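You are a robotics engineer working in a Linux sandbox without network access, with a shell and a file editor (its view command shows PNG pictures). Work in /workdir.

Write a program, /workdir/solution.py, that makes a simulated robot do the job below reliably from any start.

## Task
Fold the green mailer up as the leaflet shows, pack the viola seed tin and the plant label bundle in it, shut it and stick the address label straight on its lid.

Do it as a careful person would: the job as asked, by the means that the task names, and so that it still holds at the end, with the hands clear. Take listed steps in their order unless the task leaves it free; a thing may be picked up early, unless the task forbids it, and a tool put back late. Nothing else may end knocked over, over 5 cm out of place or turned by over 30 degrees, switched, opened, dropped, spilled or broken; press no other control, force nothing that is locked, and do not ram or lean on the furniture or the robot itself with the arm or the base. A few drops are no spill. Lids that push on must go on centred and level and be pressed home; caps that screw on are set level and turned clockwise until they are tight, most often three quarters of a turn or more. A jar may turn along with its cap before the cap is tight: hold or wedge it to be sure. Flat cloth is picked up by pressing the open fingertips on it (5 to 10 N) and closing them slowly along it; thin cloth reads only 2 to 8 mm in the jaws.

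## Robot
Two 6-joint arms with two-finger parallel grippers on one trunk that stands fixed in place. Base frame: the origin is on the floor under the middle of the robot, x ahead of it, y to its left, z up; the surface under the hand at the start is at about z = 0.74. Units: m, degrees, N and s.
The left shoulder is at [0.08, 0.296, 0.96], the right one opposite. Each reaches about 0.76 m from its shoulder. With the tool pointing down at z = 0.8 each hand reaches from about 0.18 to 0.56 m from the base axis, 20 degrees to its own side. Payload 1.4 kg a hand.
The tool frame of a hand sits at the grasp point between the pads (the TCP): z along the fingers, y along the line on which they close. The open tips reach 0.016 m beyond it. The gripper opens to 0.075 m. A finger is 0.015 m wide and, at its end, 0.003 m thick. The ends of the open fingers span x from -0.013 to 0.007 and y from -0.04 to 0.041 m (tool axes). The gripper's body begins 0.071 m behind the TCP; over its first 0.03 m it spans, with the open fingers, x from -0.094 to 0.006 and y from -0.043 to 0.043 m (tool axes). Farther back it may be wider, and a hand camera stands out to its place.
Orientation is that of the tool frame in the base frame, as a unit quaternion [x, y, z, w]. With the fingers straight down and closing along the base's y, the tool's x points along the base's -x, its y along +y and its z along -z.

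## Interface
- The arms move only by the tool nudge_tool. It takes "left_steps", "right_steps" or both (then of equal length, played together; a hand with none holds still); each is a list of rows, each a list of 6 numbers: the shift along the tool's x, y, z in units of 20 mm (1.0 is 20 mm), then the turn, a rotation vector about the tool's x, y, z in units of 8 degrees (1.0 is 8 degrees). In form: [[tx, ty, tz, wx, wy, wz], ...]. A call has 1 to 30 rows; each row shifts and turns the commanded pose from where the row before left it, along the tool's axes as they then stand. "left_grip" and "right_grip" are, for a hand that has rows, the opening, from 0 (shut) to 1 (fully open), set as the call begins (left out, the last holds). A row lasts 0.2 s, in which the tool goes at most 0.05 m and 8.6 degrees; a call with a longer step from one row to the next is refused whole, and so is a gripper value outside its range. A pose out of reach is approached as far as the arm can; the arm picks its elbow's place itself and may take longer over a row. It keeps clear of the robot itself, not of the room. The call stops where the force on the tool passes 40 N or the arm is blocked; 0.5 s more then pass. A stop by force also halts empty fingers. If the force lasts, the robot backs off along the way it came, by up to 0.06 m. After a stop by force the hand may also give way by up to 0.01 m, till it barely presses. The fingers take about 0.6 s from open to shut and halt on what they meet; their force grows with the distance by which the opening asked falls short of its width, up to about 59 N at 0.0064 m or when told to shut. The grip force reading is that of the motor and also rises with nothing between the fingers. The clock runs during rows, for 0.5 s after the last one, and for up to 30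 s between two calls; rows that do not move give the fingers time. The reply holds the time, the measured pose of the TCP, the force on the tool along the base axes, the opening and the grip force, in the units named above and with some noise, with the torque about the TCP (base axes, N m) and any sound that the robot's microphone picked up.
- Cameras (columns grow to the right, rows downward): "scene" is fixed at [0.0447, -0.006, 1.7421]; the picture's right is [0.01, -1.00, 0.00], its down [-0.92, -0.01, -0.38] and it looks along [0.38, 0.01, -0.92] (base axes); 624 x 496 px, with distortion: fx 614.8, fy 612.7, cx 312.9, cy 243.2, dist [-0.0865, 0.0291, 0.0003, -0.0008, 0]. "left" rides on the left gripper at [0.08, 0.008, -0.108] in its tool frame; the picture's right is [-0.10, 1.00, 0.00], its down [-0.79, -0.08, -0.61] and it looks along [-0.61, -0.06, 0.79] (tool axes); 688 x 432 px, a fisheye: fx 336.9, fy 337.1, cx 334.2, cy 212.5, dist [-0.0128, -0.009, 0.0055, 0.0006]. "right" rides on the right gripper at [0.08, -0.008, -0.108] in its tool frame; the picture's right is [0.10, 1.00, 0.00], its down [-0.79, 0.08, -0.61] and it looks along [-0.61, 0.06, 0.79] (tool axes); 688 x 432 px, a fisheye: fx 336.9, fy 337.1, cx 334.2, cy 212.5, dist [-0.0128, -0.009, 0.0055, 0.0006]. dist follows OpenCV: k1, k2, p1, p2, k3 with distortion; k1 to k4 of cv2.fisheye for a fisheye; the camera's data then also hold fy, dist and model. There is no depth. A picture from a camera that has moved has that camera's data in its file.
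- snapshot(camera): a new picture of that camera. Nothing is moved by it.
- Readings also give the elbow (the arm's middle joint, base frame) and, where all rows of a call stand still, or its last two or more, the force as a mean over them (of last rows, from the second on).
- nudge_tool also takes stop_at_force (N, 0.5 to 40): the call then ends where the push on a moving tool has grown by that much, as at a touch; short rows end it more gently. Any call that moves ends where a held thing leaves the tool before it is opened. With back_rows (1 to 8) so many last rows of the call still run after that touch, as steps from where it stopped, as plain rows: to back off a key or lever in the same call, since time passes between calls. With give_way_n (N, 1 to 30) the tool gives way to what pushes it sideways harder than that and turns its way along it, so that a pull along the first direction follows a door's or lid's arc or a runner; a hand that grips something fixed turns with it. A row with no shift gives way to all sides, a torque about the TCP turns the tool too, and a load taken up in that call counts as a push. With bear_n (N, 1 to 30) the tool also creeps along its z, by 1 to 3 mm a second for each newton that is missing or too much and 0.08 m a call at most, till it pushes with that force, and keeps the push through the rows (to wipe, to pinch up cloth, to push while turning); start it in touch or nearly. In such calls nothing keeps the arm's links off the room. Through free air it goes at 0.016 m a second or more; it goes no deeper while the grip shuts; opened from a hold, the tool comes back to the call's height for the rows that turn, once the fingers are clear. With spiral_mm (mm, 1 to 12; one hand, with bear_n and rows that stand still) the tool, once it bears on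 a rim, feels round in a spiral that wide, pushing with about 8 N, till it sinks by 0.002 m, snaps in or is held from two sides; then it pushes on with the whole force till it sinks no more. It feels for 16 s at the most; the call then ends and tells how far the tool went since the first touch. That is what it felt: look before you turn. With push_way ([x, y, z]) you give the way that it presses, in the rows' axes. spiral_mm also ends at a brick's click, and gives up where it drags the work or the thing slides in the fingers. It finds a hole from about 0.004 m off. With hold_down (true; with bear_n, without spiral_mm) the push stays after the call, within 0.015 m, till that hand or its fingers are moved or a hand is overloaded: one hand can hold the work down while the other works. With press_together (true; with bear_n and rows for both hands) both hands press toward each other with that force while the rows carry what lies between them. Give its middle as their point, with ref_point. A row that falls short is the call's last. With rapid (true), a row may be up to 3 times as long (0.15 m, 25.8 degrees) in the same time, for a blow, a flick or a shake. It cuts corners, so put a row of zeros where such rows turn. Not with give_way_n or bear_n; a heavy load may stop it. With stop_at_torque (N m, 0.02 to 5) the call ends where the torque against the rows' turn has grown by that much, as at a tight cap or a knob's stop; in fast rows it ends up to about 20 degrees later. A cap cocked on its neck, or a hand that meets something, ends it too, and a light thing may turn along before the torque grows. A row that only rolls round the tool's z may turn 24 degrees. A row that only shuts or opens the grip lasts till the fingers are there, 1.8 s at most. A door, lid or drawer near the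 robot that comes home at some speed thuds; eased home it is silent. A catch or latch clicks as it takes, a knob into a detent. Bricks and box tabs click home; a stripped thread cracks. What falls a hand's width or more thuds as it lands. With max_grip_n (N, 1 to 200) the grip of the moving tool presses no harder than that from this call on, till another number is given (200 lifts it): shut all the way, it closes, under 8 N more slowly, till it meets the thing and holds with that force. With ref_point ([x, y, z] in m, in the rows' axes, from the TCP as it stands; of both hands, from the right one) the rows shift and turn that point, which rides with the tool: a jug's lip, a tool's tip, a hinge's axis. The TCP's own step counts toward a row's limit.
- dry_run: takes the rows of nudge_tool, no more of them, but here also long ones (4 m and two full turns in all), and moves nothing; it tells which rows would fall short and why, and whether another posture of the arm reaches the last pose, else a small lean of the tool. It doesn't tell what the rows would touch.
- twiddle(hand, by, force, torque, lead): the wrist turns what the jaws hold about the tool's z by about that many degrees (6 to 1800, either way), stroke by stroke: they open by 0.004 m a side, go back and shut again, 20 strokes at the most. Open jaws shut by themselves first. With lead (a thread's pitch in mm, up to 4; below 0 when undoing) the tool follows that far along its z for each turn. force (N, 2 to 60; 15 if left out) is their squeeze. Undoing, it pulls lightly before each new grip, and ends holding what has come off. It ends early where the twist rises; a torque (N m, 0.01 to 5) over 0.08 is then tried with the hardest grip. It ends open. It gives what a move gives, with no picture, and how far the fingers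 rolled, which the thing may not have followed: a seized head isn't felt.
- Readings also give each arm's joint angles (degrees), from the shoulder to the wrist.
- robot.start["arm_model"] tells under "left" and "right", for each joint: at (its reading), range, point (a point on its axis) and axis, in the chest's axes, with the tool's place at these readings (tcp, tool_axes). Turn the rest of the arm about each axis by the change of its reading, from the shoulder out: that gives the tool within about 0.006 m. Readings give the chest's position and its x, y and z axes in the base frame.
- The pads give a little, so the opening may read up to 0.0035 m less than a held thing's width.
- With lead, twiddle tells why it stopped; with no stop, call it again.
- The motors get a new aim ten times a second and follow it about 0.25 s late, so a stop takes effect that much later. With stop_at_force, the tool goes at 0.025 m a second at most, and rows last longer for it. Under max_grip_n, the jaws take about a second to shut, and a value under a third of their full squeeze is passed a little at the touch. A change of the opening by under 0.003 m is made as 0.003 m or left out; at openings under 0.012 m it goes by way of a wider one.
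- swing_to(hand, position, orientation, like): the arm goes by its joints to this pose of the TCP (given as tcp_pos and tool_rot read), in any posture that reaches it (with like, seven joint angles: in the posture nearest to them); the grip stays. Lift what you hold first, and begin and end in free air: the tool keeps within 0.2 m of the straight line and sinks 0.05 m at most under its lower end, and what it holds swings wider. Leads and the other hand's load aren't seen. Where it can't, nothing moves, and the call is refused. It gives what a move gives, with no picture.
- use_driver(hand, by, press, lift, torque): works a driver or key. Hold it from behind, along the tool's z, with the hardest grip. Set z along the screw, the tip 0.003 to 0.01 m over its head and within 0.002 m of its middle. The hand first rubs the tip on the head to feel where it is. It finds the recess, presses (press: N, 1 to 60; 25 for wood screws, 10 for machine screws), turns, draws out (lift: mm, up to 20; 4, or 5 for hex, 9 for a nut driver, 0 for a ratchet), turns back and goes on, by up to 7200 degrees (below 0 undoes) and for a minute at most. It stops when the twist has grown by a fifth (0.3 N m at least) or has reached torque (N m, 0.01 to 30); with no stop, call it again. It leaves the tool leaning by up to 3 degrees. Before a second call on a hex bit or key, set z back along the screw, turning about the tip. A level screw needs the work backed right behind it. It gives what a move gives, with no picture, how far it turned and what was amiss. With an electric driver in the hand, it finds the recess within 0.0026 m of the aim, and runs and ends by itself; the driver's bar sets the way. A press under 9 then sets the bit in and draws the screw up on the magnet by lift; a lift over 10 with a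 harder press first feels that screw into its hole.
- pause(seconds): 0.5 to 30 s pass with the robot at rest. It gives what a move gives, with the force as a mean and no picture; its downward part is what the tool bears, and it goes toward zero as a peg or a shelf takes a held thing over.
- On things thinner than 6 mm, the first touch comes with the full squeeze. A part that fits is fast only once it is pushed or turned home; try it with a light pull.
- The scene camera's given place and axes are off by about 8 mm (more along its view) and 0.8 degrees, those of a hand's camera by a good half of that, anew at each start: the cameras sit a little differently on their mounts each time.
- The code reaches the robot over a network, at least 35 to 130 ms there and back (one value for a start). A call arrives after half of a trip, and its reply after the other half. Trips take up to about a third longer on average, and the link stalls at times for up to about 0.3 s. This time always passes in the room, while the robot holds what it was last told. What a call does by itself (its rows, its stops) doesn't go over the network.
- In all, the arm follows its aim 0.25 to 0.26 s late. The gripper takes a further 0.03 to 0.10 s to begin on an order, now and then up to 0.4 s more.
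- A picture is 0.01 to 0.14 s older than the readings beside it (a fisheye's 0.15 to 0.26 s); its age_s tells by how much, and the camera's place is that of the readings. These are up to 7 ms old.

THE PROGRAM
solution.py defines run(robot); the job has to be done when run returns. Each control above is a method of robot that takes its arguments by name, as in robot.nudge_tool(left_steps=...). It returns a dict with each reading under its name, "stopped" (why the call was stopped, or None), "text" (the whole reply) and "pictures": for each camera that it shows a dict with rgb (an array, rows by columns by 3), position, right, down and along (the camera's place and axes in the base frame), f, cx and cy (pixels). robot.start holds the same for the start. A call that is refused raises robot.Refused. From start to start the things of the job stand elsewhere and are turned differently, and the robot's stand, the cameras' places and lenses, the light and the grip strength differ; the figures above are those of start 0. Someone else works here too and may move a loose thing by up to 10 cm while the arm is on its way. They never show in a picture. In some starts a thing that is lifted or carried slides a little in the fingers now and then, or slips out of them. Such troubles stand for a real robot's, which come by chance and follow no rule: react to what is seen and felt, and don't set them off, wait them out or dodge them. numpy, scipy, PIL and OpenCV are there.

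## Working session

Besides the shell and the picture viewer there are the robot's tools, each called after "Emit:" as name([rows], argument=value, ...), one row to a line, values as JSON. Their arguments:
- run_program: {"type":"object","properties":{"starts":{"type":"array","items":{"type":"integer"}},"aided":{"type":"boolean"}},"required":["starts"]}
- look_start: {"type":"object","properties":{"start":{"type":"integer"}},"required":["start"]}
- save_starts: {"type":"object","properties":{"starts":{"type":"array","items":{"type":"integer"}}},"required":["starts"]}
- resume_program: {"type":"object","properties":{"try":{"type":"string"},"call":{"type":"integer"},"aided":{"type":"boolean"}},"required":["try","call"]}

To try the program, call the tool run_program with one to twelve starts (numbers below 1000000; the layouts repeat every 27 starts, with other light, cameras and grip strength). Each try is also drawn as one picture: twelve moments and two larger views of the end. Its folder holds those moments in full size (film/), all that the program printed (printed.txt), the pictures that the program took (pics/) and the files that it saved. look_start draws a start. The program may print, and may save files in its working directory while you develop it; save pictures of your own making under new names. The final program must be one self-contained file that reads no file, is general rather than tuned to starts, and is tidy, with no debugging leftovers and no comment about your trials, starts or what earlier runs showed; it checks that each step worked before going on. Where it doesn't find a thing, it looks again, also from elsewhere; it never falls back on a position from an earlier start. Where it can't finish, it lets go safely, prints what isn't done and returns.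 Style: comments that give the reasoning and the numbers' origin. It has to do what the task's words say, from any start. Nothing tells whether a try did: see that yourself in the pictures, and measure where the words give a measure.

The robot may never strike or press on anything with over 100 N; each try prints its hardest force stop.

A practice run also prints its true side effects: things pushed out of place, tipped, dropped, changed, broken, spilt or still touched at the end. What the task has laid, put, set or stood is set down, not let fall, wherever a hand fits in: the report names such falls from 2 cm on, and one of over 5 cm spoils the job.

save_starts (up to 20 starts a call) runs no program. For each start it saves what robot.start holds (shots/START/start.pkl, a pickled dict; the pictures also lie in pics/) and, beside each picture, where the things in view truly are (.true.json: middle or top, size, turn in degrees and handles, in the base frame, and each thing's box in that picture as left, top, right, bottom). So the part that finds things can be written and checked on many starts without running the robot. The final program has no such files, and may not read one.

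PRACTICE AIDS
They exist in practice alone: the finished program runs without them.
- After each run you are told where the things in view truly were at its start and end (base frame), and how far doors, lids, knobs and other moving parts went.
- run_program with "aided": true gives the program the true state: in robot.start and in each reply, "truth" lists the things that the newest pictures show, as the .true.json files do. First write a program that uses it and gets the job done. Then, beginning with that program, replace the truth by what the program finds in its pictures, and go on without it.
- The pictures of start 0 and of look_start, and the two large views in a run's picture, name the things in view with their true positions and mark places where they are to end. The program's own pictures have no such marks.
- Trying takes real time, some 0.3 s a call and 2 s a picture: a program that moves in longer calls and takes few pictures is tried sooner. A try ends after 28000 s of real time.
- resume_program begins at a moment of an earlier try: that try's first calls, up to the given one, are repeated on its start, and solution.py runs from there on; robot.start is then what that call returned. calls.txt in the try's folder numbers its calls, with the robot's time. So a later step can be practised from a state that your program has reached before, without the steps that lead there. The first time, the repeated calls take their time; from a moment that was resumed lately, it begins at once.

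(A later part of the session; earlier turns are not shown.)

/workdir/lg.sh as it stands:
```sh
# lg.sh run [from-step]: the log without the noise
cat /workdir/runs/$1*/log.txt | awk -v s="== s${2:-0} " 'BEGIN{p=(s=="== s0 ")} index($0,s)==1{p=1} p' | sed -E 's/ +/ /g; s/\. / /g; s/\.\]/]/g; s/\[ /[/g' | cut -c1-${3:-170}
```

Emit:
run_program(starts=[417,418,419,420,421,422,423,424], aided=true)

```text
start 417: the program ran to its end; ended at 1265 s after 633 calls; force stops 0; side effects: none; picture: runs/141_start417/film.png
truly, at the start (base frame, m): green mailer middle [0.37, 0.127, 0.741], turned -58.0 degrees; viola seed tin middle [0.336, 0.412, 0.748], turned 59.0 degrees; green mailer inside top [0.374, 0.129, 0.743], turned -58.0 degrees; plant label bundle middle [0.477, 0.458, 0.748], turned -79.0 degrees; address label middle [0.532, -0.207, 0.815], turned -115.0 degrees; green mailer right front ear middle [0.359, -0.013, 0.741], turned to -0.0 degrees (shut 90.0, open 0.0); green mailer front wall middle [0.299, 0.083, 0.741], turned to 0.0 degrees (shut 90.0, open 0.0); green mailer left inner wall middle [0.27, 0.29, 0.741], turned to 0.0 degrees (shut 90.0, open 0.0); green mailer left wall top middle [0.288, 0.261, 0.741], turned to 0.0 degrees (shut 90.0, open 0.0); green mailer left outer wall middle [0.305, 0.232, 0.741], turned to -0.0 degrees (shut 90.0, open 0.0); green mailer right outer wall middle [0.435, 0.021, 0.741], turned to -0.0 degrees (shut 90.0, open 0.0); green mailer left front ear middle [0.241, 0.18, 0.741], turned to -0.0 degrees (shut 90.0, open 0.0); green mailer right wall top middle [0.453, -0.008, 0.741], turned to 0.0 degrees (shut 90.0, open 0.0); green mailer left back ear middle [0.381, 0.267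, 0.741], turned to 0.0 degrees (shut 90.0, open 0.0); green mailer right inner wall middle [0.47, -0.036, 0.741], turned to 0.0 degrees (shut 90.0, open 0.0); green mailer left lid wing middle [0.458, 0.303, 0.741], turned to 0.0 degrees (shut 90.0, open 0.0)
truly, at the end (base frame, m): address label middle [0.412, -0.032, 0.802], turned -93.0 degrees; green mailer right wall top middle [0.406, -0.099, 0.802], turned to 91.4 degrees (shut 90.0, open 0.0); green mailer left wall top middle [0.415, 0.081, 0.803], turned to 82.9 degrees (shut 90.0, open 0.0); green mailer right outer wall middle [0.406, -0.103, 0.772], turned to 89.6 degrees (shut 90.0, open 0.0); green mailer left outer wall middle [0.415, 0.084, 0.772], turned to 89.6 degrees (shut 90.0, open 0.0); green mailer right lid wing middle [0.408, -0.092, 0.778], turned to 89.0 degrees (shut 90.0, open 0.0); green mailer left inner wall middle [0.415, 0.077, 0.773], turned to 96.4 degrees (shut 90.0, open 0.0); green mailer right inner wall middle [0.406, -0.096, 0.772], turned to 87.9 degrees (shut 90.0, open 0.0); green mailer left lid wing middle [0.416, 0.073, 0.778], turned to 89.0 degrees (shut 90.0, open 0.0); green mailer lid middle [0.411, -0.009, 0.8], turned to 91.4 degrees (shut 90.0, open 0.0); label feeder middle [0.569, -0.224, 0.777], turned -115.0 degrees; green mailer front wall middle [0.357, -0.007, 0.772], turned to 89.3 degrees (shut 90.0, open 0.0); green mailer tuck flap middle [0.36, -0.007, 0.771], turned to 88.1 degrees (shut 90.0, open 0.0); green mailer back wall middle [0.464, -0.012, 0.772], turned to 91.1 degrees (shut 90.0, open 0.0); leaflet middle [0.79, 0.198, 0.873], turned -87.0 degrees
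truly, parts that move: green mailer right front ear turns from 90 (shut) to 0 (open) degrees: -0 at the start, -24.6 to 153 on the way, 89.5 at the end; green mailer front wall turns from 90 (shut) to 0 (open) degrees: 0 at the start, 0 to 145.2 on the way, 89.3 at the end; green mailer left inner wall turns from 90 (shut) to 0 (open) degrees: 0 at the start, -0.1 to 110.9 on the way, 96.4 at the end; green mailer left wall top turns from 90 (shut) to 0 (open) degrees: 0 at the start, -0.9 to 97.9 on the way, 82.9 at the end; green mailer left outer wall turns from 90 (shut) to 0 (open) degrees: -0 at the start, -5.6 to 90.4 on the way, 89.6 at the end; green mailer right outer wall turns from 90 (shut) to 0 (open) degrees: -0 at the start, -0.2 to 90.4 on the way, 89.6 at the end; green mailer left front ear turns from 90 (shut) to 0 (open) degrees: -0 at the start, -32.6 to 159.8 on the way, 89.5 at the end; green mailer right wall top turns from 90 (shut) to 0 (open) degrees: 0 at the start, 0 to 99.4 on the way, 91.4 at the end
The mailer is folded, packed, shut and labelled.

start 418: the program ran to its end; ended at 972 s after 512 calls; force stops 0; side effects: sp bundle is still touched; viola seed tin was let fall 4 cm into its place; picture: runs/141_start418/film.png
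truly, at the start (base frame, m): green mailer middle [0.351, 0.188, 0.741], turned -94.0 degrees; viola seed tin middle [0.361, 0.48, 0.748], turned 113.0 degrees; green mailer inside top [0.355, 0.188, 0.743], turned -94.0 degrees; plant label bundle middle [0.606, 0.406, 0.748], turned -110.0 degrees; address label middle [0.612, -0.243, 0.815], turned -65.0 degrees; green mailer left wall top middle [0.363, 0.345, 0.741], turned to 0.0 degrees (shut 90.0, open 0.0); green mailer left inner wall middle [0.366, 0.379, 0.741], turned to 0.0 degrees (shut 90.0, open 0.0); green mailer right front ear middle [0.26, 0.081, 0.741], turned to -0.0 degrees (shut 90.0, open 0.0); green mailer left outer wall middle [0.361, 0.312, 0.741], turned to -0.0 degrees (shut 90.0, open 0.0); green mailer right wall top middle [0.339, 0.031, 0.741], turned to 0.0 degrees (shut 90.0, open 0.0); green mailer right inner wall middle [0.337, -0.003, 0.741], turned to 0.0 degrees (shut 90.0, open 0.0); green mailer right outer wall middle [0.342, 0.064, 0.741], turned to -0.0 degrees (shut 90.0, open 0.0); green mailer left front ear middle [0.278, 0.307, 0.741], turned to -0.0 degrees (shut 90.0, open 0.0); green mailer left back ear middle [0.442, 0.295, 0.741], turned to 0.0 degrees (shut 90.0, open 0.0); green mailer right back ear middle [0.425, 0.069, 0.741], turned to 0.0 degrees (shut 90.0, open 0.0); green mailer front wall middle [0.268, 0.194, 0.741], turned to -0.0 degrees (shut 90.0, open 0.0)
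truly, at the end (base frame, m): green mailer middle [0.403, -0.027, 0.741], turned -69.0 degrees; viola seed tin middle [0.422, -0.04, 0.751], turned -71.0 degrees; green mailer inside top [0.406, -0.026, 0.743], turned -69.0 degrees; plant label bundle middle [0.384, -0.042, 0.768], turned 111.0 degrees; address label middle [0.612, -0.243, 0.815], turned -65.0 degrees; green mailer front wall middle [0.352, -0.046, 0.772], turned to 89.4 degrees (shut 90.0, open 0.0); green mailer back wall middle [0.453, -0.008, 0.772], turned to 89.4 degrees (shut 90.0, open 0.0); green mailer left inner wall middle [0.372, 0.054, 0.773], turned to 94.9 degrees (shut 90.0, open 0.0); green mailer left wall top middle [0.371, 0.057, 0.803], turned to 84.4 degrees (shut 90.0, open 0.0); green mailer left outer wall middle [0.369, 0.06, 0.772], turned to 89.6 degrees (shut 90.0, open 0.0); green mailer right inner wall middle [0.433, -0.108, 0.773], turned to 96.1 degrees (shut 90.0, open 0.0); green mailer right wall top middle [0.435, -0.111, 0.803], turned to 83.2 degrees (shut 90.0, open 0.0); green mailer right outer wall middle [0.436, -0.114, 0.772], turned to 89.6 degrees (shut 90.0, open 0.0); green mailer lid middle [0.456, -0.007, 0.854], turned to -2.2 degrees (shut 90.0, open 0.0); green mailer right back ear middle [0.463, -0.101, 0.771], turned to 89.5 degrees (shut 90.0, open 0.0); green mailer right lid wing middle [0.493, -0.104, 0.855], turned to -0.6 degrees (shut 90.0, open 0.0)
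truly, parts that move: green mailer left wall top turns from 90 (shut) to 0 (open) degrees: 0 at the start, 0 to 92.3 on the way, 84.4 at the end; green mailer left inner wall turns from 90 (shut) to 0 (open) degrees: 0 at the start, -0.1 to 110.6 on the way, 94.9 at the end; green mailer right front ear turns from 90 (shut) to 0 (open) degrees: -0 at the start, -34.4 to 147.3 on the way, 89.5 at the end; green mailer left outer wall turns from 90 (shut) to 0 (open) degrees: -0 at the start, -0 to 90.3 on the way, 89.6 at the end; green mailer right wall top turns from 90 (shut) to 0 (open) degrees: 0 at the start, -0.2 to 99.5 on the way, 83.2 at the end; green mailer right inner wall turns from 90 (shut) to 0 (open) degrees: 0 at the start, -0.1 to 111 on the way, 96.1 at the end; green mailer right outer wall turns from 90 (shut) to 0 (open) degrees: -0 at the start, -7 to 90.4 on the way, 89.6 at the end; green mailer left front ear turns from 90 (shut) to 0 (open) degrees: -0 at the start, -35.9 to 159.3 on the way, 89.5 at the end
386 While trying to pack the seed tin: the viola seed tin slipped from the jaws.
437 While trying to pack the label bundle: the plant label bundle did not go down into the tray.
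462 While trying to pack the label bundle: the plant label bundle did not go down into the tray.
487 While trying to pack the label bundle: the plant label bundle did not go down into the tray.
512 While trying to pack the label bundle: the plant label bundle did not go down into the tray.

start 419: the program ran to its end; ended at 1189 s after 603 calls; force stops 0; side effects: none; picture: runs/141_start419/film.png
truly, at the start (base frame, m): green mailer middle [0.411, 0.073, 0.741], turned -65.0 degrees; viola seed tin middle [0.407, 0.384, 0.748], turned 114.0 degrees; green mailer inside top [0.415, 0.075, 0.743], turned -65.0 degrees; plant label bundle middle [0.511, 0.346, 0.748], turned 97.0 degrees; address label middle [0.58, -0.241, 0.815], turned -118.0 degrees; green mailer left inner wall middle [0.331, 0.247, 0.741], turned to 0.0 degrees (shut 90.0, open 0.0); green mailer left wall top middle [0.345, 0.216, 0.741], turned to 0.0 degrees (shut 90.0, open 0.0); green mailer front wall middle [0.335, 0.038, 0.741], turned to 0.0 degrees (shut 90.0, open 0.0); green mailer right front ear middle [0.383, -0.065, 0.741], turned to -0.0 degrees (shut 90.0, open 0.0); green mailer left outer wall middle [0.359, 0.186, 0.741], turned to -0.0 degrees (shut 90.0, open 0.0); green mailer left back ear middle [0.439, 0.211, 0.741], turned to 0.0 degrees (shut 90.0, open 0.0); green mailer left lid wing middle [0.519, 0.237, 0.741], turned to 0.0 degrees (shut 90.0, open 0.0); green mailer left front ear middle [0.289, 0.142, 0.741], turned to -0.0 degrees (shut 90.0, open 0.0); green mailer right outer wall middle [0.463, -0.04, 0.741], turned to -0.0 degrees (shut 90.0, open 0.0); green mailer right wall top middle [0.477, -0.071, 0.741], turned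 to 0.0 degrees (shut 90.0, open 0.0); green mailer right inner wall middle [0.491, -0.101, 0.741], turned to 0.0 degrees (shut 90.0, open 0.0)
truly, at the end (base frame, m): address label middle [0.386, 0.015, 0.802], turned -85.0 degrees; green mailer left wall top middle [0.377, 0.125, 0.803], turned to 83.2 degrees (shut 90.0, open 0.0); green mailer right wall top middle [0.393, -0.054, 0.802], turned to 91.5 degrees (shut 90.0, open 0.0); green mailer left outer wall middle [0.377, 0.129, 0.772], turned to 89.6 degrees (shut 90.0, open 0.0); green mailer right outer wall middle [0.393, -0.058, 0.772], turned to 89.6 degrees (shut 90.0, open 0.0); green mailer left inner wall middle [0.378, 0.122, 0.773], turned to 96.1 degrees (shut 90.0, open 0.0); green mailer left lid wing middle [0.379, 0.118, 0.778], turned to 89.0 degrees (shut 90.0, open 0.0); green mailer right lid wing middle [0.394, -0.046, 0.778], turned to 89.0 degrees (shut 90.0, open 0.0); green mailer right inner wall middle [0.393, -0.05, 0.772], turned to 87.8 degrees (shut 90.0, open 0.0); green mailer lid middle [0.386, 0.036, 0.8], turned to 91.4 degrees (shut 90.0, open 0.0); green mailer front wall middle [0.332, 0.031, 0.772], turned to 89.3 degrees (shut 90.0, open 0.0); green mailer back wall middle [0.438, 0.04, 0.772], turned to 91.1 degrees (shut 90.0, open 0.0); label feeder middle [0.616, -0.261, 0.777], turned -119.0 degrees; pink blotter middle [0.373, 0.585, 0.751], turned -91.0 degrees; cover card middle [0.458, 0.585, 0.751], turned -89.0 degrees; batten rest middle [0.506, 0.585, 0.744], turned -90.0 degrees
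truly, parts that move: green mailer left inner wall turns from 90 (shut) to 0 (open) degrees: 0 at the start, -0.1 to 110.7 on the way, 96.1 at the end; green mailer left wall top turns from 90 (shut) to 0 (open) degrees: 0 at the start, 0 to 99 on the way, 83.2 at the end; green mailer front wall turns from 90 (shut) to 0 (open) degrees: 0 at the start, -0.4 to 148.7 on the way, 89.3 at the end; green mailer right front ear turns from 90 (shut) to 0 (open) degrees: -0 at the start, -35.6 to 142.4 on the way, 89.5 at the end; green mailer left outer wall turns from 90 (shut) to 0 (open) degrees: -0 at the start, -6.2 to 90.6 on the way, 89.6 at the end; green mailer left back ear turns from 90 (shut) to 0 (open) degrees: 0 at the start, -30.1 to 166.9 on the way, 89.5 at the end; green mailer left lid wing turns from 90 (shut) to 0 (open) degrees: 0 at the start, -31.1 to 148.6 on the way, 89 at the end; green mailer left front ear turns from 90 (shut) to 0 (open) degrees: -0 at the start, -33.7 to 160.3 on the way, 89.5 at the end
The mailer is folded, packed, shut and labelled.

start 420: the program ran to its end; ended at 1527 s after 782 calls; force stops 0; side effects: sp box lid is still touched; picture: runs/141_start420/film.png
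truly, at the start (base frame, m): green mailer middle [0.365, 0.149, 0.741], turned -111.0 degrees; viola seed tin middle [0.273, 0.47, 0.748], turned -131.0 degrees; green mailer inside top [0.368, 0.147, 0.743], turned -111.0 degrees; plant label bundle middle [0.537, 0.429, 0.748], turned -106.0 degrees; address label middle [0.515, -0.128, 0.815], turned -94.0 degrees; green mailer right wall top middle [0.308, 0.002, 0.741], turned to 0.0 degrees (shut 90.0, open 0.0); green mailer right outer wall middle [0.32, 0.033, 0.741], turned to -0.0 degrees (shut 90.0, open 0.0); green mailer right front ear middle [0.247, 0.073, 0.741], turned to -0.0 degrees (shut 90.0, open 0.0); green mailer right inner wall middle [0.296, -0.03, 0.741], turned to 0.0 degrees (shut 90.0, open 0.0); green mailer right back ear middle [0.401, 0.013, 0.741], turned to 0.0 degrees (shut 90.0, open 0.0); green mailer front wall middle [0.286, 0.179, 0.741], turned to 0.0 degrees (shut 90.0, open 0.0); cover card middle [0.358, 0.635, 0.751], turned -89.0 degrees; pink blotter middle [0.273, 0.635, 0.751], turned -91.0 degrees; green mailer left inner wall middle [0.433, 0.327, 0.741], turned to 0.0 degrees (shut 90.0, open 0.0); green mailer left front ear middle [0.328, 0.284, 0.741], turned to -0.0 degrees (shut 90.0, open 0.0); batten rest middle [0.406, 0.635, 0.744], turned -90.0 degrees
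truly, at the end (base frame, m): green mailer middle [0.346, 0.043, 0.741], turned -40.0 degrees; viola seed tin middle [0.373, 0.052, 0.751], turned 140.0 degrees; plant label bundle middle [0.344, 0.026, 0.751], turned 140.0 degrees; address label middle [0.515, -0.128, 0.815], turned -94.0 degrees; green mailer back wall middle [0.38, 0.084, 0.772], turned to 91.2 degrees (shut 90.0, open 0.0); green mailer right inner wall middle [0.412, -0.012, 0.774], turned to 99.5 degrees (shut 90.0, open 0.0); green mailer right outer wall middle [0.418, -0.017, 0.772], turned to 89.6 degrees (shut 90.0, open 0.0); green mailer right wall top middle [0.415, -0.015, 0.803], turned to 79.7 degrees (shut 90.0, open 0.0); green mailer right lid wing middle [0.422, 0.006, 0.849], turned to 89.3 degrees (shut 90.0, open 0.0); green mailer lid middle [0.373, 0.075, 0.853], turned to 9.8 degrees (shut 90.0, open 0.0); green mailer front wall middle [0.312, 0.002, 0.772], turned to 89.7 degrees (shut 90.0, open 0.0); green mailer tuck flap middle [0.35, 0.047, 0.904], turned to 78.3 degrees (shut 90.0, open 0.0); green mailer left inner wall middle [0.28, 0.099, 0.772], turned to 85.9 degrees (shut 90.0, open 0.0); green mailer left wall top middle [0.277, 0.101, 0.802], turned to 93.4 degrees (shut 90.0, open 0.0); green mailer left lid wing middle [0.293, 0.115, 0.85], turned to 78.2 degrees (shut 90.0, open 0.0); green mailer left outer wall middle [0.275, 0.103, 0.772], turned to 89.6 degrees (shut 90.0, open 0.0)
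truly, parts that move: green mailer right wall top turns from 90 (shut) to 0 (open) degrees: 0 at the start, -0.2 to 87.8 on the way, 79.7 at the end; green mailer right outer wall turns from 90 (shut) to 0 (open) degrees: -0 at the start, -0.1 to 90.4 on the way, 89.6 at the end; green mailer right front ear turns from 90 (shut) to 0 (open) degrees: -0 at the start, -31.1 to 160.7 on the way, 89.5 at the end; green mailer right inner wall turns from 90 (shut) to 0 (open) degrees: 0 at the start, -1.2 to 108.6 on the way, 99.5 at the end; green mailer right back ear turns from 90 (shut) to 0 (open) degrees: 0 at the start, -27.9 to 163.3 on the way, 89.5 at the end; green mailer front wall turns from 90 (shut) to 0 (open) degrees: 0 at the start, -0.2 to 147.7 on the way, 89.7 at the end; green mailer left inner wall turns from 90 (shut) to 0 (open) degrees: 0 at the start, -0.2 to 109.9 on the way, 85.9 at the end; green mailer left front ear turns from 90 (shut) to 0 (open) degrees: -0 at the start, -34.4 to 160.4 on the way, 89.5 at the end
345 While trying to fold one side wall: the inner_r flap would not lift.
708 While trying to shut the lid: the crease lid is at 36 degrees.
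732 While trying to shut the lid: the left jaws shut on 0.0 mm.
757 While trying to shut the lid: the left jaws shut on 0.0 mm.
782 While trying to shut the lid: the left jaws shut on 0.0 mm.

start 421: the program ran to its end; ended at 1346 s after 709 calls; force stops 1, the hardest at 40 N; side effects: none; picture: runs/141_start421/film.png
truly, at the start (base frame, m): green mailer middle [0.244, 0.044, 0.741], turned -83.0 degrees; viola seed tin middle [0.441, 0.274, 0.748], turned -28.0 degrees; green mailer inside top [0.248, 0.044, 0.743], turned -83.0 degrees; plant label bundle middle [0.472, 0.398, 0.748], turned -174.0 degrees; address label middle [0.403, -0.346, 0.815], turned -64.0 degrees; green mailer left back ear middle [0.312, 0.167, 0.741], turned to 0.0 degrees (shut 90.0, open 0.0); green mailer left inner wall middle [0.22, 0.233, 0.741], turned to 0.0 degrees (shut 90.0, open 0.0); green mailer left wall top middle [0.224, 0.2, 0.741], turned to 0.0 degrees (shut 90.0, open 0.0); green mailer left outer wall middle [0.229, 0.167, 0.741], turned to -0.0 degrees (shut 90.0, open 0.0); green mailer right outer wall middle [0.259, -0.079, 0.741], turned to -0.0 degrees (shut 90.0, open 0.0); green mailer left lid wing middle [0.396, 0.168, 0.741], turned to 0.0 degrees (shut 90.0, open 0.0); green mailer right back ear middle [0.34, -0.058, 0.741], turned to 0.0 degrees (shut 90.0, open 0.0); green mailer right wall top middle [0.264, -0.113, 0.741], turned to 0.0 degrees (shut 90.0, open 0.0); green mailer right front ear middle [0.176, -0.079, 0.741], turned to -0.0 degrees (shut 90.0, open 0.0); green mailer right inner wall middle [0.268, -0.146, 0.741], turned to 0.0 degrees (shut 90.0, open 0.0); green mailer back wall middle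 [0.327, 0.054, 0.741], turned to -0.0 degrees (shut 90.0, open 0.0)
truly, at the end (base frame, m): address label middle [0.427, -0.045, 0.802], turned -82.0 degrees; green mailer left wall top middle [0.405, 0.062, 0.803], turned to 80.8 degrees (shut 90.0, open 0.0); green mailer right wall top middle [0.43, -0.117, 0.802], turned to 90.5 degrees (shut 90.0, open 0.0); label feeder middle [0.439, -0.328, 0.777], turned -64.0 degrees; green mailer left outer wall middle [0.404, 0.065, 0.772], turned to 89.6 degrees (shut 90.0, open 0.0); green mailer right outer wall middle [0.431, -0.12, 0.772], turned to 89.5 degrees (shut 90.0, open 0.0); green mailer left inner wall middle [0.405, 0.058, 0.774], turned to 98.4 degrees (shut 90.0, open 0.0); green mailer left lid wing middle [0.407, 0.054, 0.778], turned to 89.0 degrees (shut 90.0, open 0.0); green mailer right lid wing middle [0.43, -0.109, 0.778], turned to 89.0 degrees (shut 90.0, open 0.0); green mailer right inner wall middle [0.43, -0.113, 0.772], turned to 88.8 degrees (shut 90.0, open 0.0); green mailer lid middle [0.418, -0.028, 0.8], turned to 91.4 degrees (shut 90.0, open 0.0); green mailer front wall middle [0.364, -0.035, 0.772], turned to 89.3 degrees (shut 90.0, open 0.0); green mailer back wall middle [0.47, -0.02, 0.772], turned to 91.1 degrees (shut 90.0, open 0.0); leaflet middle [0.685, 0.144, 0.873], turned -90.0 degrees; blue blotter middle [0.393, 0.585, 0.751], turned -89.0 degrees; batten rest middle [0.356, 0.585, 0.744], turned -90.0 degrees
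truly, parts that move: green mailer left back ear turns from 90 (shut) to 0 (open) degrees: 0 at the start, -27.9 to 163.2 on the way, 89.5 at the end; green mailer left inner wall turns from 90 (shut) to 0 (open) degrees: 0 at the start, -0.1 to 110.5 on the way, 98.4 at the end; green mailer left wall top turns from 90 (shut) to 0 (open) degrees: 0 at the start, -0.6 to 91.7 on the way, 80.8 at the end; green mailer left outer wall turns from 90 (shut) to 0 (open) degrees: -0 at the start, -5.1 to 90.4 on the way, 89.6 at the end; green mailer right outer wall turns from 90 (shut) to 0 (open) degrees: -0 at the start, -2.1 to 90.4 on the way, 89.5 at the end; green mailer left lid wing turns from 90 (shut) to 0 (open) degrees: 0 at the start, -13.2 to 148.8 on the way, 89 at the end; green mailer right back ear turns from 90 (shut) to 0 (open) degrees: 0 at the start, -27.9 to 164 on the way, 89.5 at the end; green mailer right wall top turns from 90 (shut) to 0 (open) degrees: 0 at the start, 0 to 99.3 on the way, 90.5 at the end
The mailer is folded, packed, shut and labelled.

start 422: the program ran to its end; ended at 1343 s after 665 calls; force stops 1, the hardest at 40 N; side effects: none; picture: runs/141_start422/film.png
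truly, at the start (base frame, m): green mailer middle [0.328, 0.018, 0.741], turned -81.0 degrees; viola seed tin middle [0.374, 0.387, 0.748], turned 14.0 degrees; green mailer inside top [0.332, 0.019, 0.743], turned -81.0 degrees; plant label bundle middle [0.445, 0.254, 0.748], turned 43.0 degrees; address label middle [0.491, -0.346, 0.815], turned -94.0 degrees; pink blotter middle [0.273, 0.535, 0.751], turned -91.0 degrees; green mailer right outer wall middle [0.347, -0.104, 0.741], turned to -0.0 degrees (shut 90.0, open 0.0); cover card middle [0.358, 0.535, 0.751], turned -89.0 degrees; green mailer right wall top middle [0.352, -0.138, 0.741], turned to 0.0 degrees (shut 90.0, open 0.0); green mailer right front ear middle [0.263, -0.106, 0.741], turned to -0.0 degrees (shut 90.0, open 0.0); green mailer right inner wall middle [0.357, -0.171, 0.741], turned to 0.0 degrees (shut 90.0, open 0.0); green mailer right back ear middle [0.427, -0.082, 0.741], turned to 0.0 degrees (shut 90.0, open 0.0); batten rest middle [0.405, 0.535, 0.744], turned -90.0 degrees; green mailer front wall middle [0.245, 0.006, 0.741], turned to 0.0 degrees (shut 90.0, open 0.0); thick washer middle [0.338, 0.68, 0.743], turned -90.0 degrees; blue blotter middle [0.443, 0.535, 0.751], turned -89.0 degrees
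truly, at the end (base frame, m): address label middle [0.412, -0.024, 0.802], turned -89.0 degrees; green mailer right wall top middle [0.41, -0.096, 0.802], turned to 92.5 degrees (shut 90.0, open 0.0); green mailer left wall top middle [0.407, 0.085, 0.803], turned to 78.7 degrees (shut 90.0, open 0.0); green mailer right outer wall middle [0.41, -0.099, 0.772], turned to 89.6 degrees (shut 90.0, open 0.0); green mailer right lid wing middle [0.411, -0.088, 0.778], turned to 89.0 degrees (shut 90.0, open 0.0); green mailer right inner wall middle [0.41, -0.092, 0.772], turned to 86.8 degrees (shut 90.0, open 0.0); green mailer left outer wall middle [0.406, 0.088, 0.772], turned to 89.7 degrees (shut 90.0, open 0.0); green mailer left inner wall middle [0.407, 0.081, 0.774], turned to 100.5 degrees (shut 90.0, open 0.0); green mailer left lid wing middle [0.408, 0.077, 0.778], turned to 89.0 degrees (shut 90.0, open 0.0); green mailer lid middle [0.409, -0.005, 0.8], turned to 91.5 degrees (shut 90.0, open 0.0); green mailer front wall middle [0.355, -0.006, 0.772], turned to 89.3 degrees (shut 90.0, open 0.0); green mailer tuck flap middle [0.358, -0.006, 0.771], turned to 88.1 degrees (shut 90.0, open 0.0); label feeder middle [0.531, -0.349, 0.777], turned -95.0 degrees; green mailer back wall middle [0.461, -0.004, 0.772], turned to 91.1 degrees (shut 90.0, open 0.0); cover card middle [0.358, 0.535, 0.751], turned -89.0 degrees; batten rest middle [0.405, 0.535, 0.744], turned -90.0 degrees
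truly, parts that move: green mailer right outer wall turns from 90 (shut) to 0 (open) degrees: -0 at the start, -4.1 to 90.5 on the way, 89.6 at the end; green mailer right wall top turns from 90 (shut) to 0 (open) degrees: 0 at the start, 0 to 99.2 on the way, 92.5 at the end; green mailer right front ear turns from 90 (shut) to 0 (open) degrees: -0 at the start, -23 to 156.9 on the way, 89.5 at the end; green mailer right inner wall turns from 90 (shut) to 0 (open) degrees: 0 at the start, 0 to 107.5 on the way, 86.8 at the end; green mailer right back ear turns from 90 (shut) to 0 (open) degrees: 0 at the start, -26 to 164.1 on the way, 89.5 at the end; green mailer front wall turns from 90 (shut) to 0 (open) degrees: 0 at the start, 0 to 144.7 on the way, 89.3 at the end; green mailer left inner wall turns from 90 (shut) to 0 (open) degrees: 0 at the start, 0 to 111.5 on the way, 100.5 at the end; green mailer left wall top turns from 90 (shut) to 0 (open) degrees: 0 at the start, -0.1 to 87.2 on the way, 78.7 at the end
The mailer is folded, packed, shut and labelled.

start 423: the program ran to its end; ended at 1186 s after 603 calls; force stops 0; side effects: none; picture: runs/141_start423/film.png
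truly, at the start (base frame, m): green mailer middle [0.361, 0.026, 0.741], turned -80.0 degrees; viola seed tin middle [0.336, 0.333, 0.748], turned -84.0 degrees; green mailer inside top [0.365, 0.027, 0.743], turned -80.0 degrees; plant label bundle middle [0.573, 0.271, 0.748], turned 88.0 degrees; address label middle [0.583, -0.3, 0.815], turned -84.0 degrees; green mailer right front ear middle [0.3, -0.1, 0.741], turned to -0.0 degrees (shut 90.0, open 0.0); green mailer right outer wall middle [0.383, -0.096, 0.741], turned to -0.0 degrees (shut 90.0, open 0.0); green mailer right wall top middle [0.389, -0.129, 0.741], turned to 0.0 degrees (shut 90.0, open 0.0); green mailer right inner wall middle [0.395, -0.162, 0.741], turned to 0.0 degrees (shut 90.0, open 0.0); green mailer front wall middle [0.278, 0.011, 0.741], turned to 0.0 degrees (shut 90.0, open 0.0); green mailer right back ear middle [0.462, -0.071, 0.741], turned to 0.0 degrees (shut 90.0, open 0.0); green mailer left inner wall middle [0.327, 0.214, 0.741], turned to 0.0 degrees (shut 90.0, open 0.0); green mailer left wall top middle [0.333, 0.182, 0.741], turned to 0.0 degrees (shut 90.0, open 0.0); green mailer left outer wall middle [0.339, 0.148, 0.741], turned to -0.0 degrees (shut 90.0, open 0.0); green mailer back wall middle [0.444, 0.041, 0.741], turned to -0.0 degrees (shut 90.0, open 0.0); green mailer left front ear middle [0.259, 0.123, 0.741], turned to -0.0 degrees (shut 90.0, open 0.0)
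truly, at the end (base frame, m): address label middle [0.416, -0.018, 0.802], turned -88.0 degrees; green mailer left wall top middle [0.412, 0.092, 0.803], turned to 84.7 degrees (shut 90.0, open 0.0); green mailer right wall top middle [0.417, -0.088, 0.802], turned to 92.4 degrees (shut 90.0, open 0.0); green mailer left outer wall middle [0.412, 0.095, 0.772], turned to 89.6 degrees (shut 90.0, open 0.0); green mailer right outer wall middle [0.417, -0.092, 0.772], turned to 89.6 degrees (shut 90.0, open 0.0); green mailer left inner wall middle [0.412, 0.088, 0.773], turned to 94.6 degrees (shut 90.0, open 0.0); green mailer left lid wing middle [0.413, 0.084, 0.778], turned to 89.0 degrees (shut 90.0, open 0.0); green mailer right lid wing middle [0.418, -0.081, 0.778], turned to 89.0 degrees (shut 90.0, open 0.0); green mailer right inner wall middle [0.417, -0.085, 0.772], turned to 87.0 degrees (shut 90.0, open 0.0); green mailer lid middle [0.415, 0.002, 0.8], turned to 91.4 degrees (shut 90.0, open 0.0); green mailer front wall middle [0.36, 0.0, 0.772], turned to 89.3 degrees (shut 90.0, open 0.0); green mailer back wall middle [0.467, 0.003, 0.772], turned to 91.1 degrees (shut 90.0, open 0.0); label feeder middle [0.623, -0.296, 0.777], turned -84.0 degrees; cover card middle [0.408, 0.535, 0.751], turned -89.0 degrees; pink blotter middle [0.323, 0.535, 0.751], turned -91.0 degrees; batten rest middle [0.456, 0.535, 0.744], turned -90.0 degrees
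truly, parts that move: green mailer right front ear turns from 90 (shut) to 0 (open) degrees: -0 at the start, -33.3 to 154.4 on the way, 89.5 at the end; green mailer right outer wall turns from 90 (shut) to 0 (open) degrees: -0 at the start, -7 to 90.4 on the way, 89.6 at the end; green mailer right wall top turns from 90 (shut) to 0 (open) degrees: 0 at the start, -0.4 to 95 on the way, 92.4 at the end; green mailer right inner wall turns from 90 (shut) to 0 (open) degrees: 0 at the start, 0 to 110.3 on the way, 87 at the end; green mailer front wall turns from 90 (shut) to 0 (open) degrees: 0 at the start, 0 to 146.7 on the way, 89.3 at the end; green mailer right back ear turns from 90 (shut) to 0 (open) degrees: 0 at the start, -23.7 to 155.7 on the way, 89.5 at the end; green mailer left inner wall turns from 90 (shut) to 0 (open) degrees: 0 at the start, 0 to 108.9 on the way, 94.6 at the end; green mailer left wall top turns from 90 (shut) to 0 (open) degrees: 0 at the start, 0 to 99.4 on the way, 84.7 at the end
The mailer is folded, packed, shut and labelled.

start 424: the program ran to its end; ended at 1461 s after 738 calls; force stops 1, the hardest at 40 N; side effects: none; picture: runs/141_start424/film.png
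truly, at the start (base frame, m): green mailer middle [0.359, 0.004, 0.741], turned -106.0 degrees; viola seed tin middle [0.331, 0.298, 0.748], turned 172.0 degrees; green mailer inside top [0.363, 0.003, 0.743], turned -106.0 degrees; plant label bundle middle [0.542, 0.203, 0.748], turned 145.0 degrees; address label middle [0.509, -0.252, 0.815], turned -119.0 degrees; green mailer right outer wall middle [0.324, -0.114, 0.741], turned to -0.0 degrees (shut 90.0, open 0.0); green mailer right wall top middle [0.315, -0.147, 0.741], turned to 0.0 degrees (shut 90.0, open 0.0); green mailer right front ear middle [0.248, -0.081, 0.741], turned to -0.0 degrees (shut 90.0, open 0.0); green mailer right inner wall middle [0.306, -0.179, 0.741], turned to 0.0 degrees (shut 90.0, open 0.0); green mailer left front ear middle [0.312, 0.137, 0.741], turned to -0.0 degrees (shut 90.0, open 0.0); green mailer right back ear middle [0.407, -0.128, 0.741], turned to 0.0 degrees (shut 90.0, open 0.0); green mailer left inner wall middle [0.413, 0.188, 0.741], turned to 0.0 degrees (shut 90.0, open 0.0); green mailer left wall top middle [0.404, 0.156, 0.741], turned to 0.0 degrees (shut 90.0, open 0.0); green mailer left outer wall middle [0.394, 0.123, 0.741], turned to -0.0 degrees (shut 90.0, open 0.0); green mailer front wall middle [0.279, 0.028, 0.741], turned to 0.0 degrees (shut 90.0, open 0.0); green mailer back wall middle [0.44, -0.019, 0.741], turned to -0.0 degrees (shut 90.0, open 0.0)
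truly, at the end (base frame, m): green mailer middle [0.395, 0.023, 0.741], turned -97.0 degrees; viola seed tin middle [0.416, 0.004, 0.751], turned 83.0 degrees; plant label bundle middle [0.376, 0.017, 0.751], turned 84.0 degrees; address label middle [0.509, -0.252, 0.815], turned -119.0 degrees; green mailer right wall top middle [0.384, -0.067, 0.803], turned to 78.6 degrees (shut 90.0, open 0.0); green mailer left wall top middle [0.407, 0.112, 0.802], turned to 92.9 degrees (shut 90.0, open 0.0); green mailer left lid wing middle [0.402, 0.105, 0.796], turned to 88.6 degrees (shut 90.0, open 0.0); green mailer right lid wing middle [0.38, -0.059, 0.796], turned to 89.0 degrees (shut 90.0, open 0.0); green mailer right outer wall middle [0.383, -0.07, 0.772], turned to 89.7 degrees (shut 90.0, open 0.0); green mailer left outer wall middle [0.407, 0.115, 0.772], turned to 89.6 degrees (shut 90.0, open 0.0); green mailer right inner wall middle [0.384, -0.063, 0.774], turned to 100.6 degrees (shut 90.0, open 0.0); green mailer left inner wall middle [0.406, 0.108, 0.772], turned to 86.4 degrees (shut 90.0, open 0.0); green mailer lid middle [0.398, 0.022, 0.817], turned to 72.4 degrees (shut 90.0, open 0.0); green mailer tuck flap middle [0.347, 0.029, 0.805], turned to 102.5 degrees (shut 90.0, open 0.0); green mailer front wall middle [0.342, 0.029, 0.772], turned to 89.3 degrees (shut 90.0, open 0.0); green mailer back wall middle [0.448, 0.016, 0.772], turned to 91.2 degrees (shut 90.0, open 0.0)
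truly, parts that move: green mailer right outer wall turns from 90 (shut) to 0 (open) degrees: -0 at the start, -0.1 to 90.5 on the way, 89.7 at the end; green mailer right wall top turns from 90 (shut) to 0 (open) degrees: 0 at the start, 0 to 93.7 on the way, 78.6 at the end; green mailer right front ear turns from 90 (shut) to 0 (open) degrees: -0 at the start, -32.2 to 157.7 on the way, 89.5 at the end; green mailer right inner wall turns from 90 (shut) to 0 (open) degrees: 0 at the start, -0.4 to 109.7 on the way, 100.6 at the end; green mailer left front ear turns from 90 (shut) to 0 (open) degrees: -0 at the start, -33.6 to 156.4 on the way, 89.5 at the end; green mailer right back ear turns from 90 (shut) to 0 (open) degrees: 0 at the start, -27.8 to 166.4 on the way, 89.5 at the end; green mailer left inner wall turns from 90 (shut) to 0 (open) degrees: 0 at the start, -0.1 to 111.5 on the way, 86.4 at the end; green mailer left wall top turns from 90 (shut) to 0 (open) degrees: 0 at the start, -0.7 to 95 on the way, 92.9 at the end
598 While trying to shut the lid: the tuck flap did not clear the front wall.
625 While trying to shut the lid: the right jaws shut on 0.0 mm.
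654 While trying to shut the lid: the right jaws shut on 0.0 mm.
712 While trying to shut the lid: the crease lid is at 72 degrees.
738 While trying to shut the lid: the crease lid is at 71 degrees.
```

```bash
cd /workdir; sed -n '/    def fold_wing/,$p' src/8_pack.py | tail -n +22; sh lg.sh 141_start420 13 170 | head -40;  sh lg.sh 141_start424 13 170 | head -64
```

```text
                To(clear + vec(-10, 70, 30)), READY)
        self.leave_side(self.other(arm))
        self.confirm(arm, wing=80)

    def tuck_in(self, arm):
        """The flap only clears the front wall when bent beyond 106 degrees. One fingertip presses on
        it and so brings the lid down; the other then comes on the lid, and the fork holds the corner bent."""
        now = self.angles(arm)

        def on_tuck(lid, tuck, lean, force=0, off=0, rows=2):
            return To(spot('tuck', TUCK_U + 25, 10, -off, back=now['back'], lid=max(lid, now['lid']), tuck=tuck),
                      leaning(lean, -10, -90), -force * Z, rows)

        def front(gap):
            return vec(3, -gap / 2 - 1, 16)

        def rear(gap):
            return vec(3, gap / 2, 16)

        lid, tuck = now['lid'], now['tuck']
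        self.go(arm, To(vec(0, 170, 220), leaning(6, -10, -90)), on_tuck(lid, tuck, 6, 0, 35, None), on_tuck(lid, tuck, 6, 0, 8),
                tip=front(40), gap=40, stride=30)
        self.go(arm, on_tuck(lid, tuck, 6), on_tuck(lid, max(tuck, 88), 6, 3), on_tuck(lid + 2, 100, 6, 6),
                on_tuck(lid + 7, 108, 6, 8.5), tip=front(40), still=1)
        self.mark('press')
        self.go(arm, *[on_tuck(max(a, lid + 10), *rest) for a, *rest in ((20, 108, 6, 7), (32, 103, 6, 5), (43, 100, 8, 4))],
                tip=front(40), still=1)
        self.mark('43')
        self.go(arm, on_tuck(48, 120, 17, 3.5, rows=3), tip=front(28), gap=28, still=2)
        self.mark('fork')
        self.go(arm, on_tuck(60, 120, 26, 3, rows=3), tip=front(28), still=1)
        self.mark('60')
        for gap in (28, 22, 16):  # a flap that has landed on the wall's top keeps the hand up, and is bent more
            self.go(arm, on_tuck(74, 118, 34, 3, rows=3), tip=front(28), gap=gap, still=1)
            self.mark('in')
            if inside := self.at(arm)[2] < self.aimed_at(arm)[2] + 11:
                break
        self.check(inside, 'the tuck flap did not clear the front wall')
        # Let go now, the lid would spring up again. So the rear finger stays on it while the hand
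        # turns upright, which lifts the front finger out. Once that is above the wall the jaws
        # open wide, or else the corner may stay wedged in them.
        self.go(arm, on_lid(78, leaning(34, -10, -90), 3)._replace(rows=2), on_lid(79, leaning(17, -10, -90), 5),
                tip=rear(34), gap=34, still=1)
        self.mark('half')
        self.go(arm, on_lid(79, leaning(8, -10, -90), 5)._replace(rows=2), on_lid(79, leaning(-4, -10, -90), 5),
                tip=rear(52), gap=52, still=1)
        self.mark('upright')
        self.press_home(arm, leaning(-4, -10, -90), rear(52))

    def press_home(self, arm, turn, tip):
        """The flap's friction on the front wall then keeps the lid shut."""
        self.expect(arm, lid=91, tuck=88)
        self.go(arm, on_lid(90, turn, 5)._replace(rows=5), on_lid(90, turn, 10)._replace(rows=3), tip=tip, still=1)
        self.mark('pressed')
        self.wait(15)
        self.go(arm, on_lid(90, turn), on_lid(90, turn, off=60), READY, tip=tip)
        self.confirm(arm, lid=SHUT)

    def press_lid(self, arm):
        lid, turn = self.angles(arm)['lid'] + self.angles(arm)['back'] - 90, leaning(8, -5)
        self.go(arm, on_lid(lid, turn, off=50), on_lid(lid, turn, off=8), gap=0)
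        self.press_home(arm, turn, TIP)

    def shut(self, arm):
        if self.angles(arm)['lid'] < 64:
            self.tuck_in(arm)
        else:
            self.press_lid(arm)
        self.lock(arm, wing=90, wing_r=90, tuck=88)


== s13 shut the lid call 685 clock 1336.3 MB 477
688 press llw=78 liw=91 l=6 lwt=88 tf=124 | d [0 -0] 0 L[28 8 141][-10 3 -18]g39.8
690 43 l=20 | d [-3 -1] 0 L[1 7 127][13 3 3]g40.3
 ! 691 stopped in row 3 (left hand): the held thing left the tool; the commanded pose is now the measured one
693 fork l=23 tf=140 | d [-8 -2] 1 L[-1 6 123][14 2 9]g27.5
695 60 liw=85 l=26 lwt=95 tf=146 | d [-8 -2] 1 L[-3 5 119][21 0 22]g27.7
697 in tf=157 | d [-50 -7] 5 L[-21 -3 87][9 -8 11]g27.7
699 half l=16 tf=142 | d [-52 -7] 4 L[-27 -3 81][10 -6 7]g34.3
701 upright l=-0 tf=92 | d [-52 -6] 4 L[-28 1 88][17 -3 7]g52.4
703 pressed | d [-51 -6] 4 L[-28 0 86][20 -5 19]g52.4
708 LOOK [379 164 -38] bw=85 l=36 tf=69 lwt=82 liw=98 POSE [3.2 -1.1 -133.9] ERR l=36(3) tf=69(84) ex 0.18
708 TROUBLE While trying to shut the lid: the crease lid is at 36 degrees.
727 LOOK [373 126 -88] bw=92 l=11 tf=78 POSE [-0.9 0.1 -179.3] ex 0.78
 plan [373 126 -88] Lj2=104 Lj3=16 Lj5=22 Lroom=8 Lmotor=58 Rj5=23 Rchest=18
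 plan -> [390 15 -8]
732 pinched lwt=94 | d [29 -1] 166 L[-16 88 30][-1 -1 0]g0.0 R[287 110 123][0 0 3]g0.0
732 TROUBLE While trying to shut the lid: the left jaws shut on 0.0 mm.
752 LOOK [372 96 -102] rlw=85 lwt=82 POSE [0 0.2 -179.9] ex 0.84
 plan [372 96 -102] Lj2=131 Lj3=17 Lj5=25 Lroom=4 Lmotor=40 Rj3=2 Rj5=18 Rchest=17
 plan -> [390 15 -8]
757 pinched rlw=89 lwt=93 | d [30 -2] 166 L[-15 88 30][0 -1 0]g0.0 R[277 37 121][1 1 1]g14.1
757 TROUBLE While trying to shut the lid: the left jaws shut on 0.0 mm.
777 LOOK [364 66 -116] l=8 llw=75 rlw=86 lwt=82 POSE [-0.4 -0.3 -179.9] ex 0.72
 plan [364 66 -116] Lj2=150 Lj3=18 Lj5=24 Lroom=7 Lmotor=47 Rj2=12 Rj3=14 Rj5=9 Rchest=16
 plan -> [390 15 -8]
782 pinched llw=78 liw=86 rlw=89 lwt=93 | d [31 -2] 166 L[-13 87 28][2 -3 -2]g0.0 R[254 -28 121][2 -1 1]g27.9
782 TROUBLE While trying to shut the lid: the left jaws shut on 0.0 mm.
== s13 shut the lid call 580 clock 1159.3 MB 477
583 press lwt=75 l=6 rlw=89 rwt=90 tf=128 liw=104 | d [0 0] 0 L[26 10 135][-12 6 -25]g39.8
585 43 l=18 riw=90 | d [-7 -0] 1 L[1 8 125][12 4 1]g40.0
 ! 586 stopped in row 3 (left hand): the held thing left the tool; the commanded pose is now the measured one
588 fork l=23 llw=82 tf=144 | d [-16 -3] 2 L[-7 5 120][8 1 6]g27.1
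590 60 lwt=79 tf=148 liw=101 | d [-16 -3] 2 L[-8 4 117][16 -1 19]g27.3
592 in lwt=95 l=30 tf=160 liw=85 | d [-25 -7] 2 L[-11 -3 105][19 -8 28]g27.4
 ! 593 stopped in row 1 (left hand): the held thing left the tool; the commanded pose is now the measured one
595 in l=38 llw=87 | d [-29 -7] 6 L[-19 -4 92][11 -9 15]g22.2
 ! 596 stopped in row 2 (left hand): the held thing left the tool; the commanded pose is now the measured one
598 in l=43 tf=166 | d [-31 -8] 6 L[-20 -5 90][10 -10 13]g16.5
598 TROUBLE While trying to shut the lid: the tuck flap did not clear the front wall.
619 LOOK [353 158 35] l=1 tf=74 llw=77 rlw=86 lwt=82 rwt=82 liw=98 riw=98 POSE [-21.1 -38.6 -42.2] ERR l=1(24) tf=74(127) llw=77(84) ex 0.35
 plan [353 158 35] Lchest=19
 plan -> [380 45 4]
 ! 620 stopped in row 7 (left hand): the held thing left the tool; the commanded pose is now the measured one
625 pinched lwt=94 l=19 rlw=89 rwt=89 llw=84 tf=138 liw=86 | d [80 246] 71 R[-13 89 30][2 0 0]g0.0
625 TROUBLE While trying to shut the lid: the right jaws shut on 0.0 mm.
 ! 640 stopped in row 4 (left hand): the held thing left the tool; the commanded pose is now the measured one
649 LOOK [298 297 73] l=4 tf=73 llw=80 rlw=92 lwt=82 rwt=82 liw=98 POSE [0.6 -27.4 -20.7] ERR l=4(28) tf=73(122) ex 0.39
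 plan [298 297 73] floor=16 Lchest=28 Rj2=178 Rj3=5
 plan -> [390 45 4]
654 pinched l=21 riw=90 rlw=89 rwt=89 tf=97 liw=86 | d [98 62] 18 R[-13 90 30][2 0 0]g0.0
654 TROUBLE While trying to shut the lid: the right jaws shut on 0.0 mm.
673 LOOK [271 410 91] bw=92 tf=77 llw=84 rwt=82 liw=98 riw=98 ERR tf=77(97)
 plan [271 410 91] card=5 floor=27 Lchest=24 Rj2=347 Rj3=8 Rchest=6
 plan -> [390 15 0]
678 pinched lwt=93 riw=93 rwt=87 tf=97 liw=86 | d [26 -9] -13 L[583 86 119][0 0 -1]g30.1 R[-3 94 69][12 5 39]g9.2
687 LOOK [421 15 -13] tf=86 lwt=82 rwt=82 liw=98 riw=98 ERR tf=86(97)
690 press lwt=93 l=30 riw=101 rwt=78 tf=121 liw=86 | d [0 3] 0 L[0 6 120][-6 2 -21]g40.4
692 43 | d [-8 3] 1 L[-9 6 120][5 2 -3]g40.4
694 fork tf=143 | d [-12 2] 2 L[-8 5 117][10 1 5]g27.1
696 60 tf=148 | d [-13 2] 2 L[-7 4 113][19 -1 18]g27.1
698 in l=56 llw=88 | d [-13 2] 2 L[-21 3 86][11 -2 11]g27.1
 ! 699 stopped in row 1 (left hand): the held thing left the tool; the commanded pose is now the measured one
701 in l=59 tf=157 | d [-12 0] 4 L[-20 1 85][12 -4 11]g20.7
703 half l=64 tf=139 | d [-16 -1] 4 L[-31 2 81][5 -1 6]g34.9
705 upright l=72 tf=104 | d [-18 -0] 4 L[-44 4 79][2 0 -2]g52.9
707 pressed l=92 tf=98 | d [-21 0] 5 L[-50 4 62][-2 -1 -5]g51.9
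712 LOOK [402 20 -8] l=72 lwt=82 rwt=82 liw=98 riw=98
712 TROUBLE While trying to shut the lid: the crease lid is at 72 degrees.
730 LOOK [402 20 -8] tf=111 llw=74 rlw=78 ERR tf=111(102) llw=74(89) rlw=78(89)
733 pressed lwt=93 l=92 riw=101 rlw=89 rwt=79 llw=89 tf=96 | d [-1 0] 0 L[-22 12 58][-1 2 -5]g0.0
738 LOOK [403 20 -8] l=71 tf=111 llw=73 rlw=77 lwt=82 rwt=82 riw=98 ERR tf=111(102) llw=73(89) rlw=77(89)
738 TROUBLE While trying to shut the lid: the crease lid is at 71 degrees.
```

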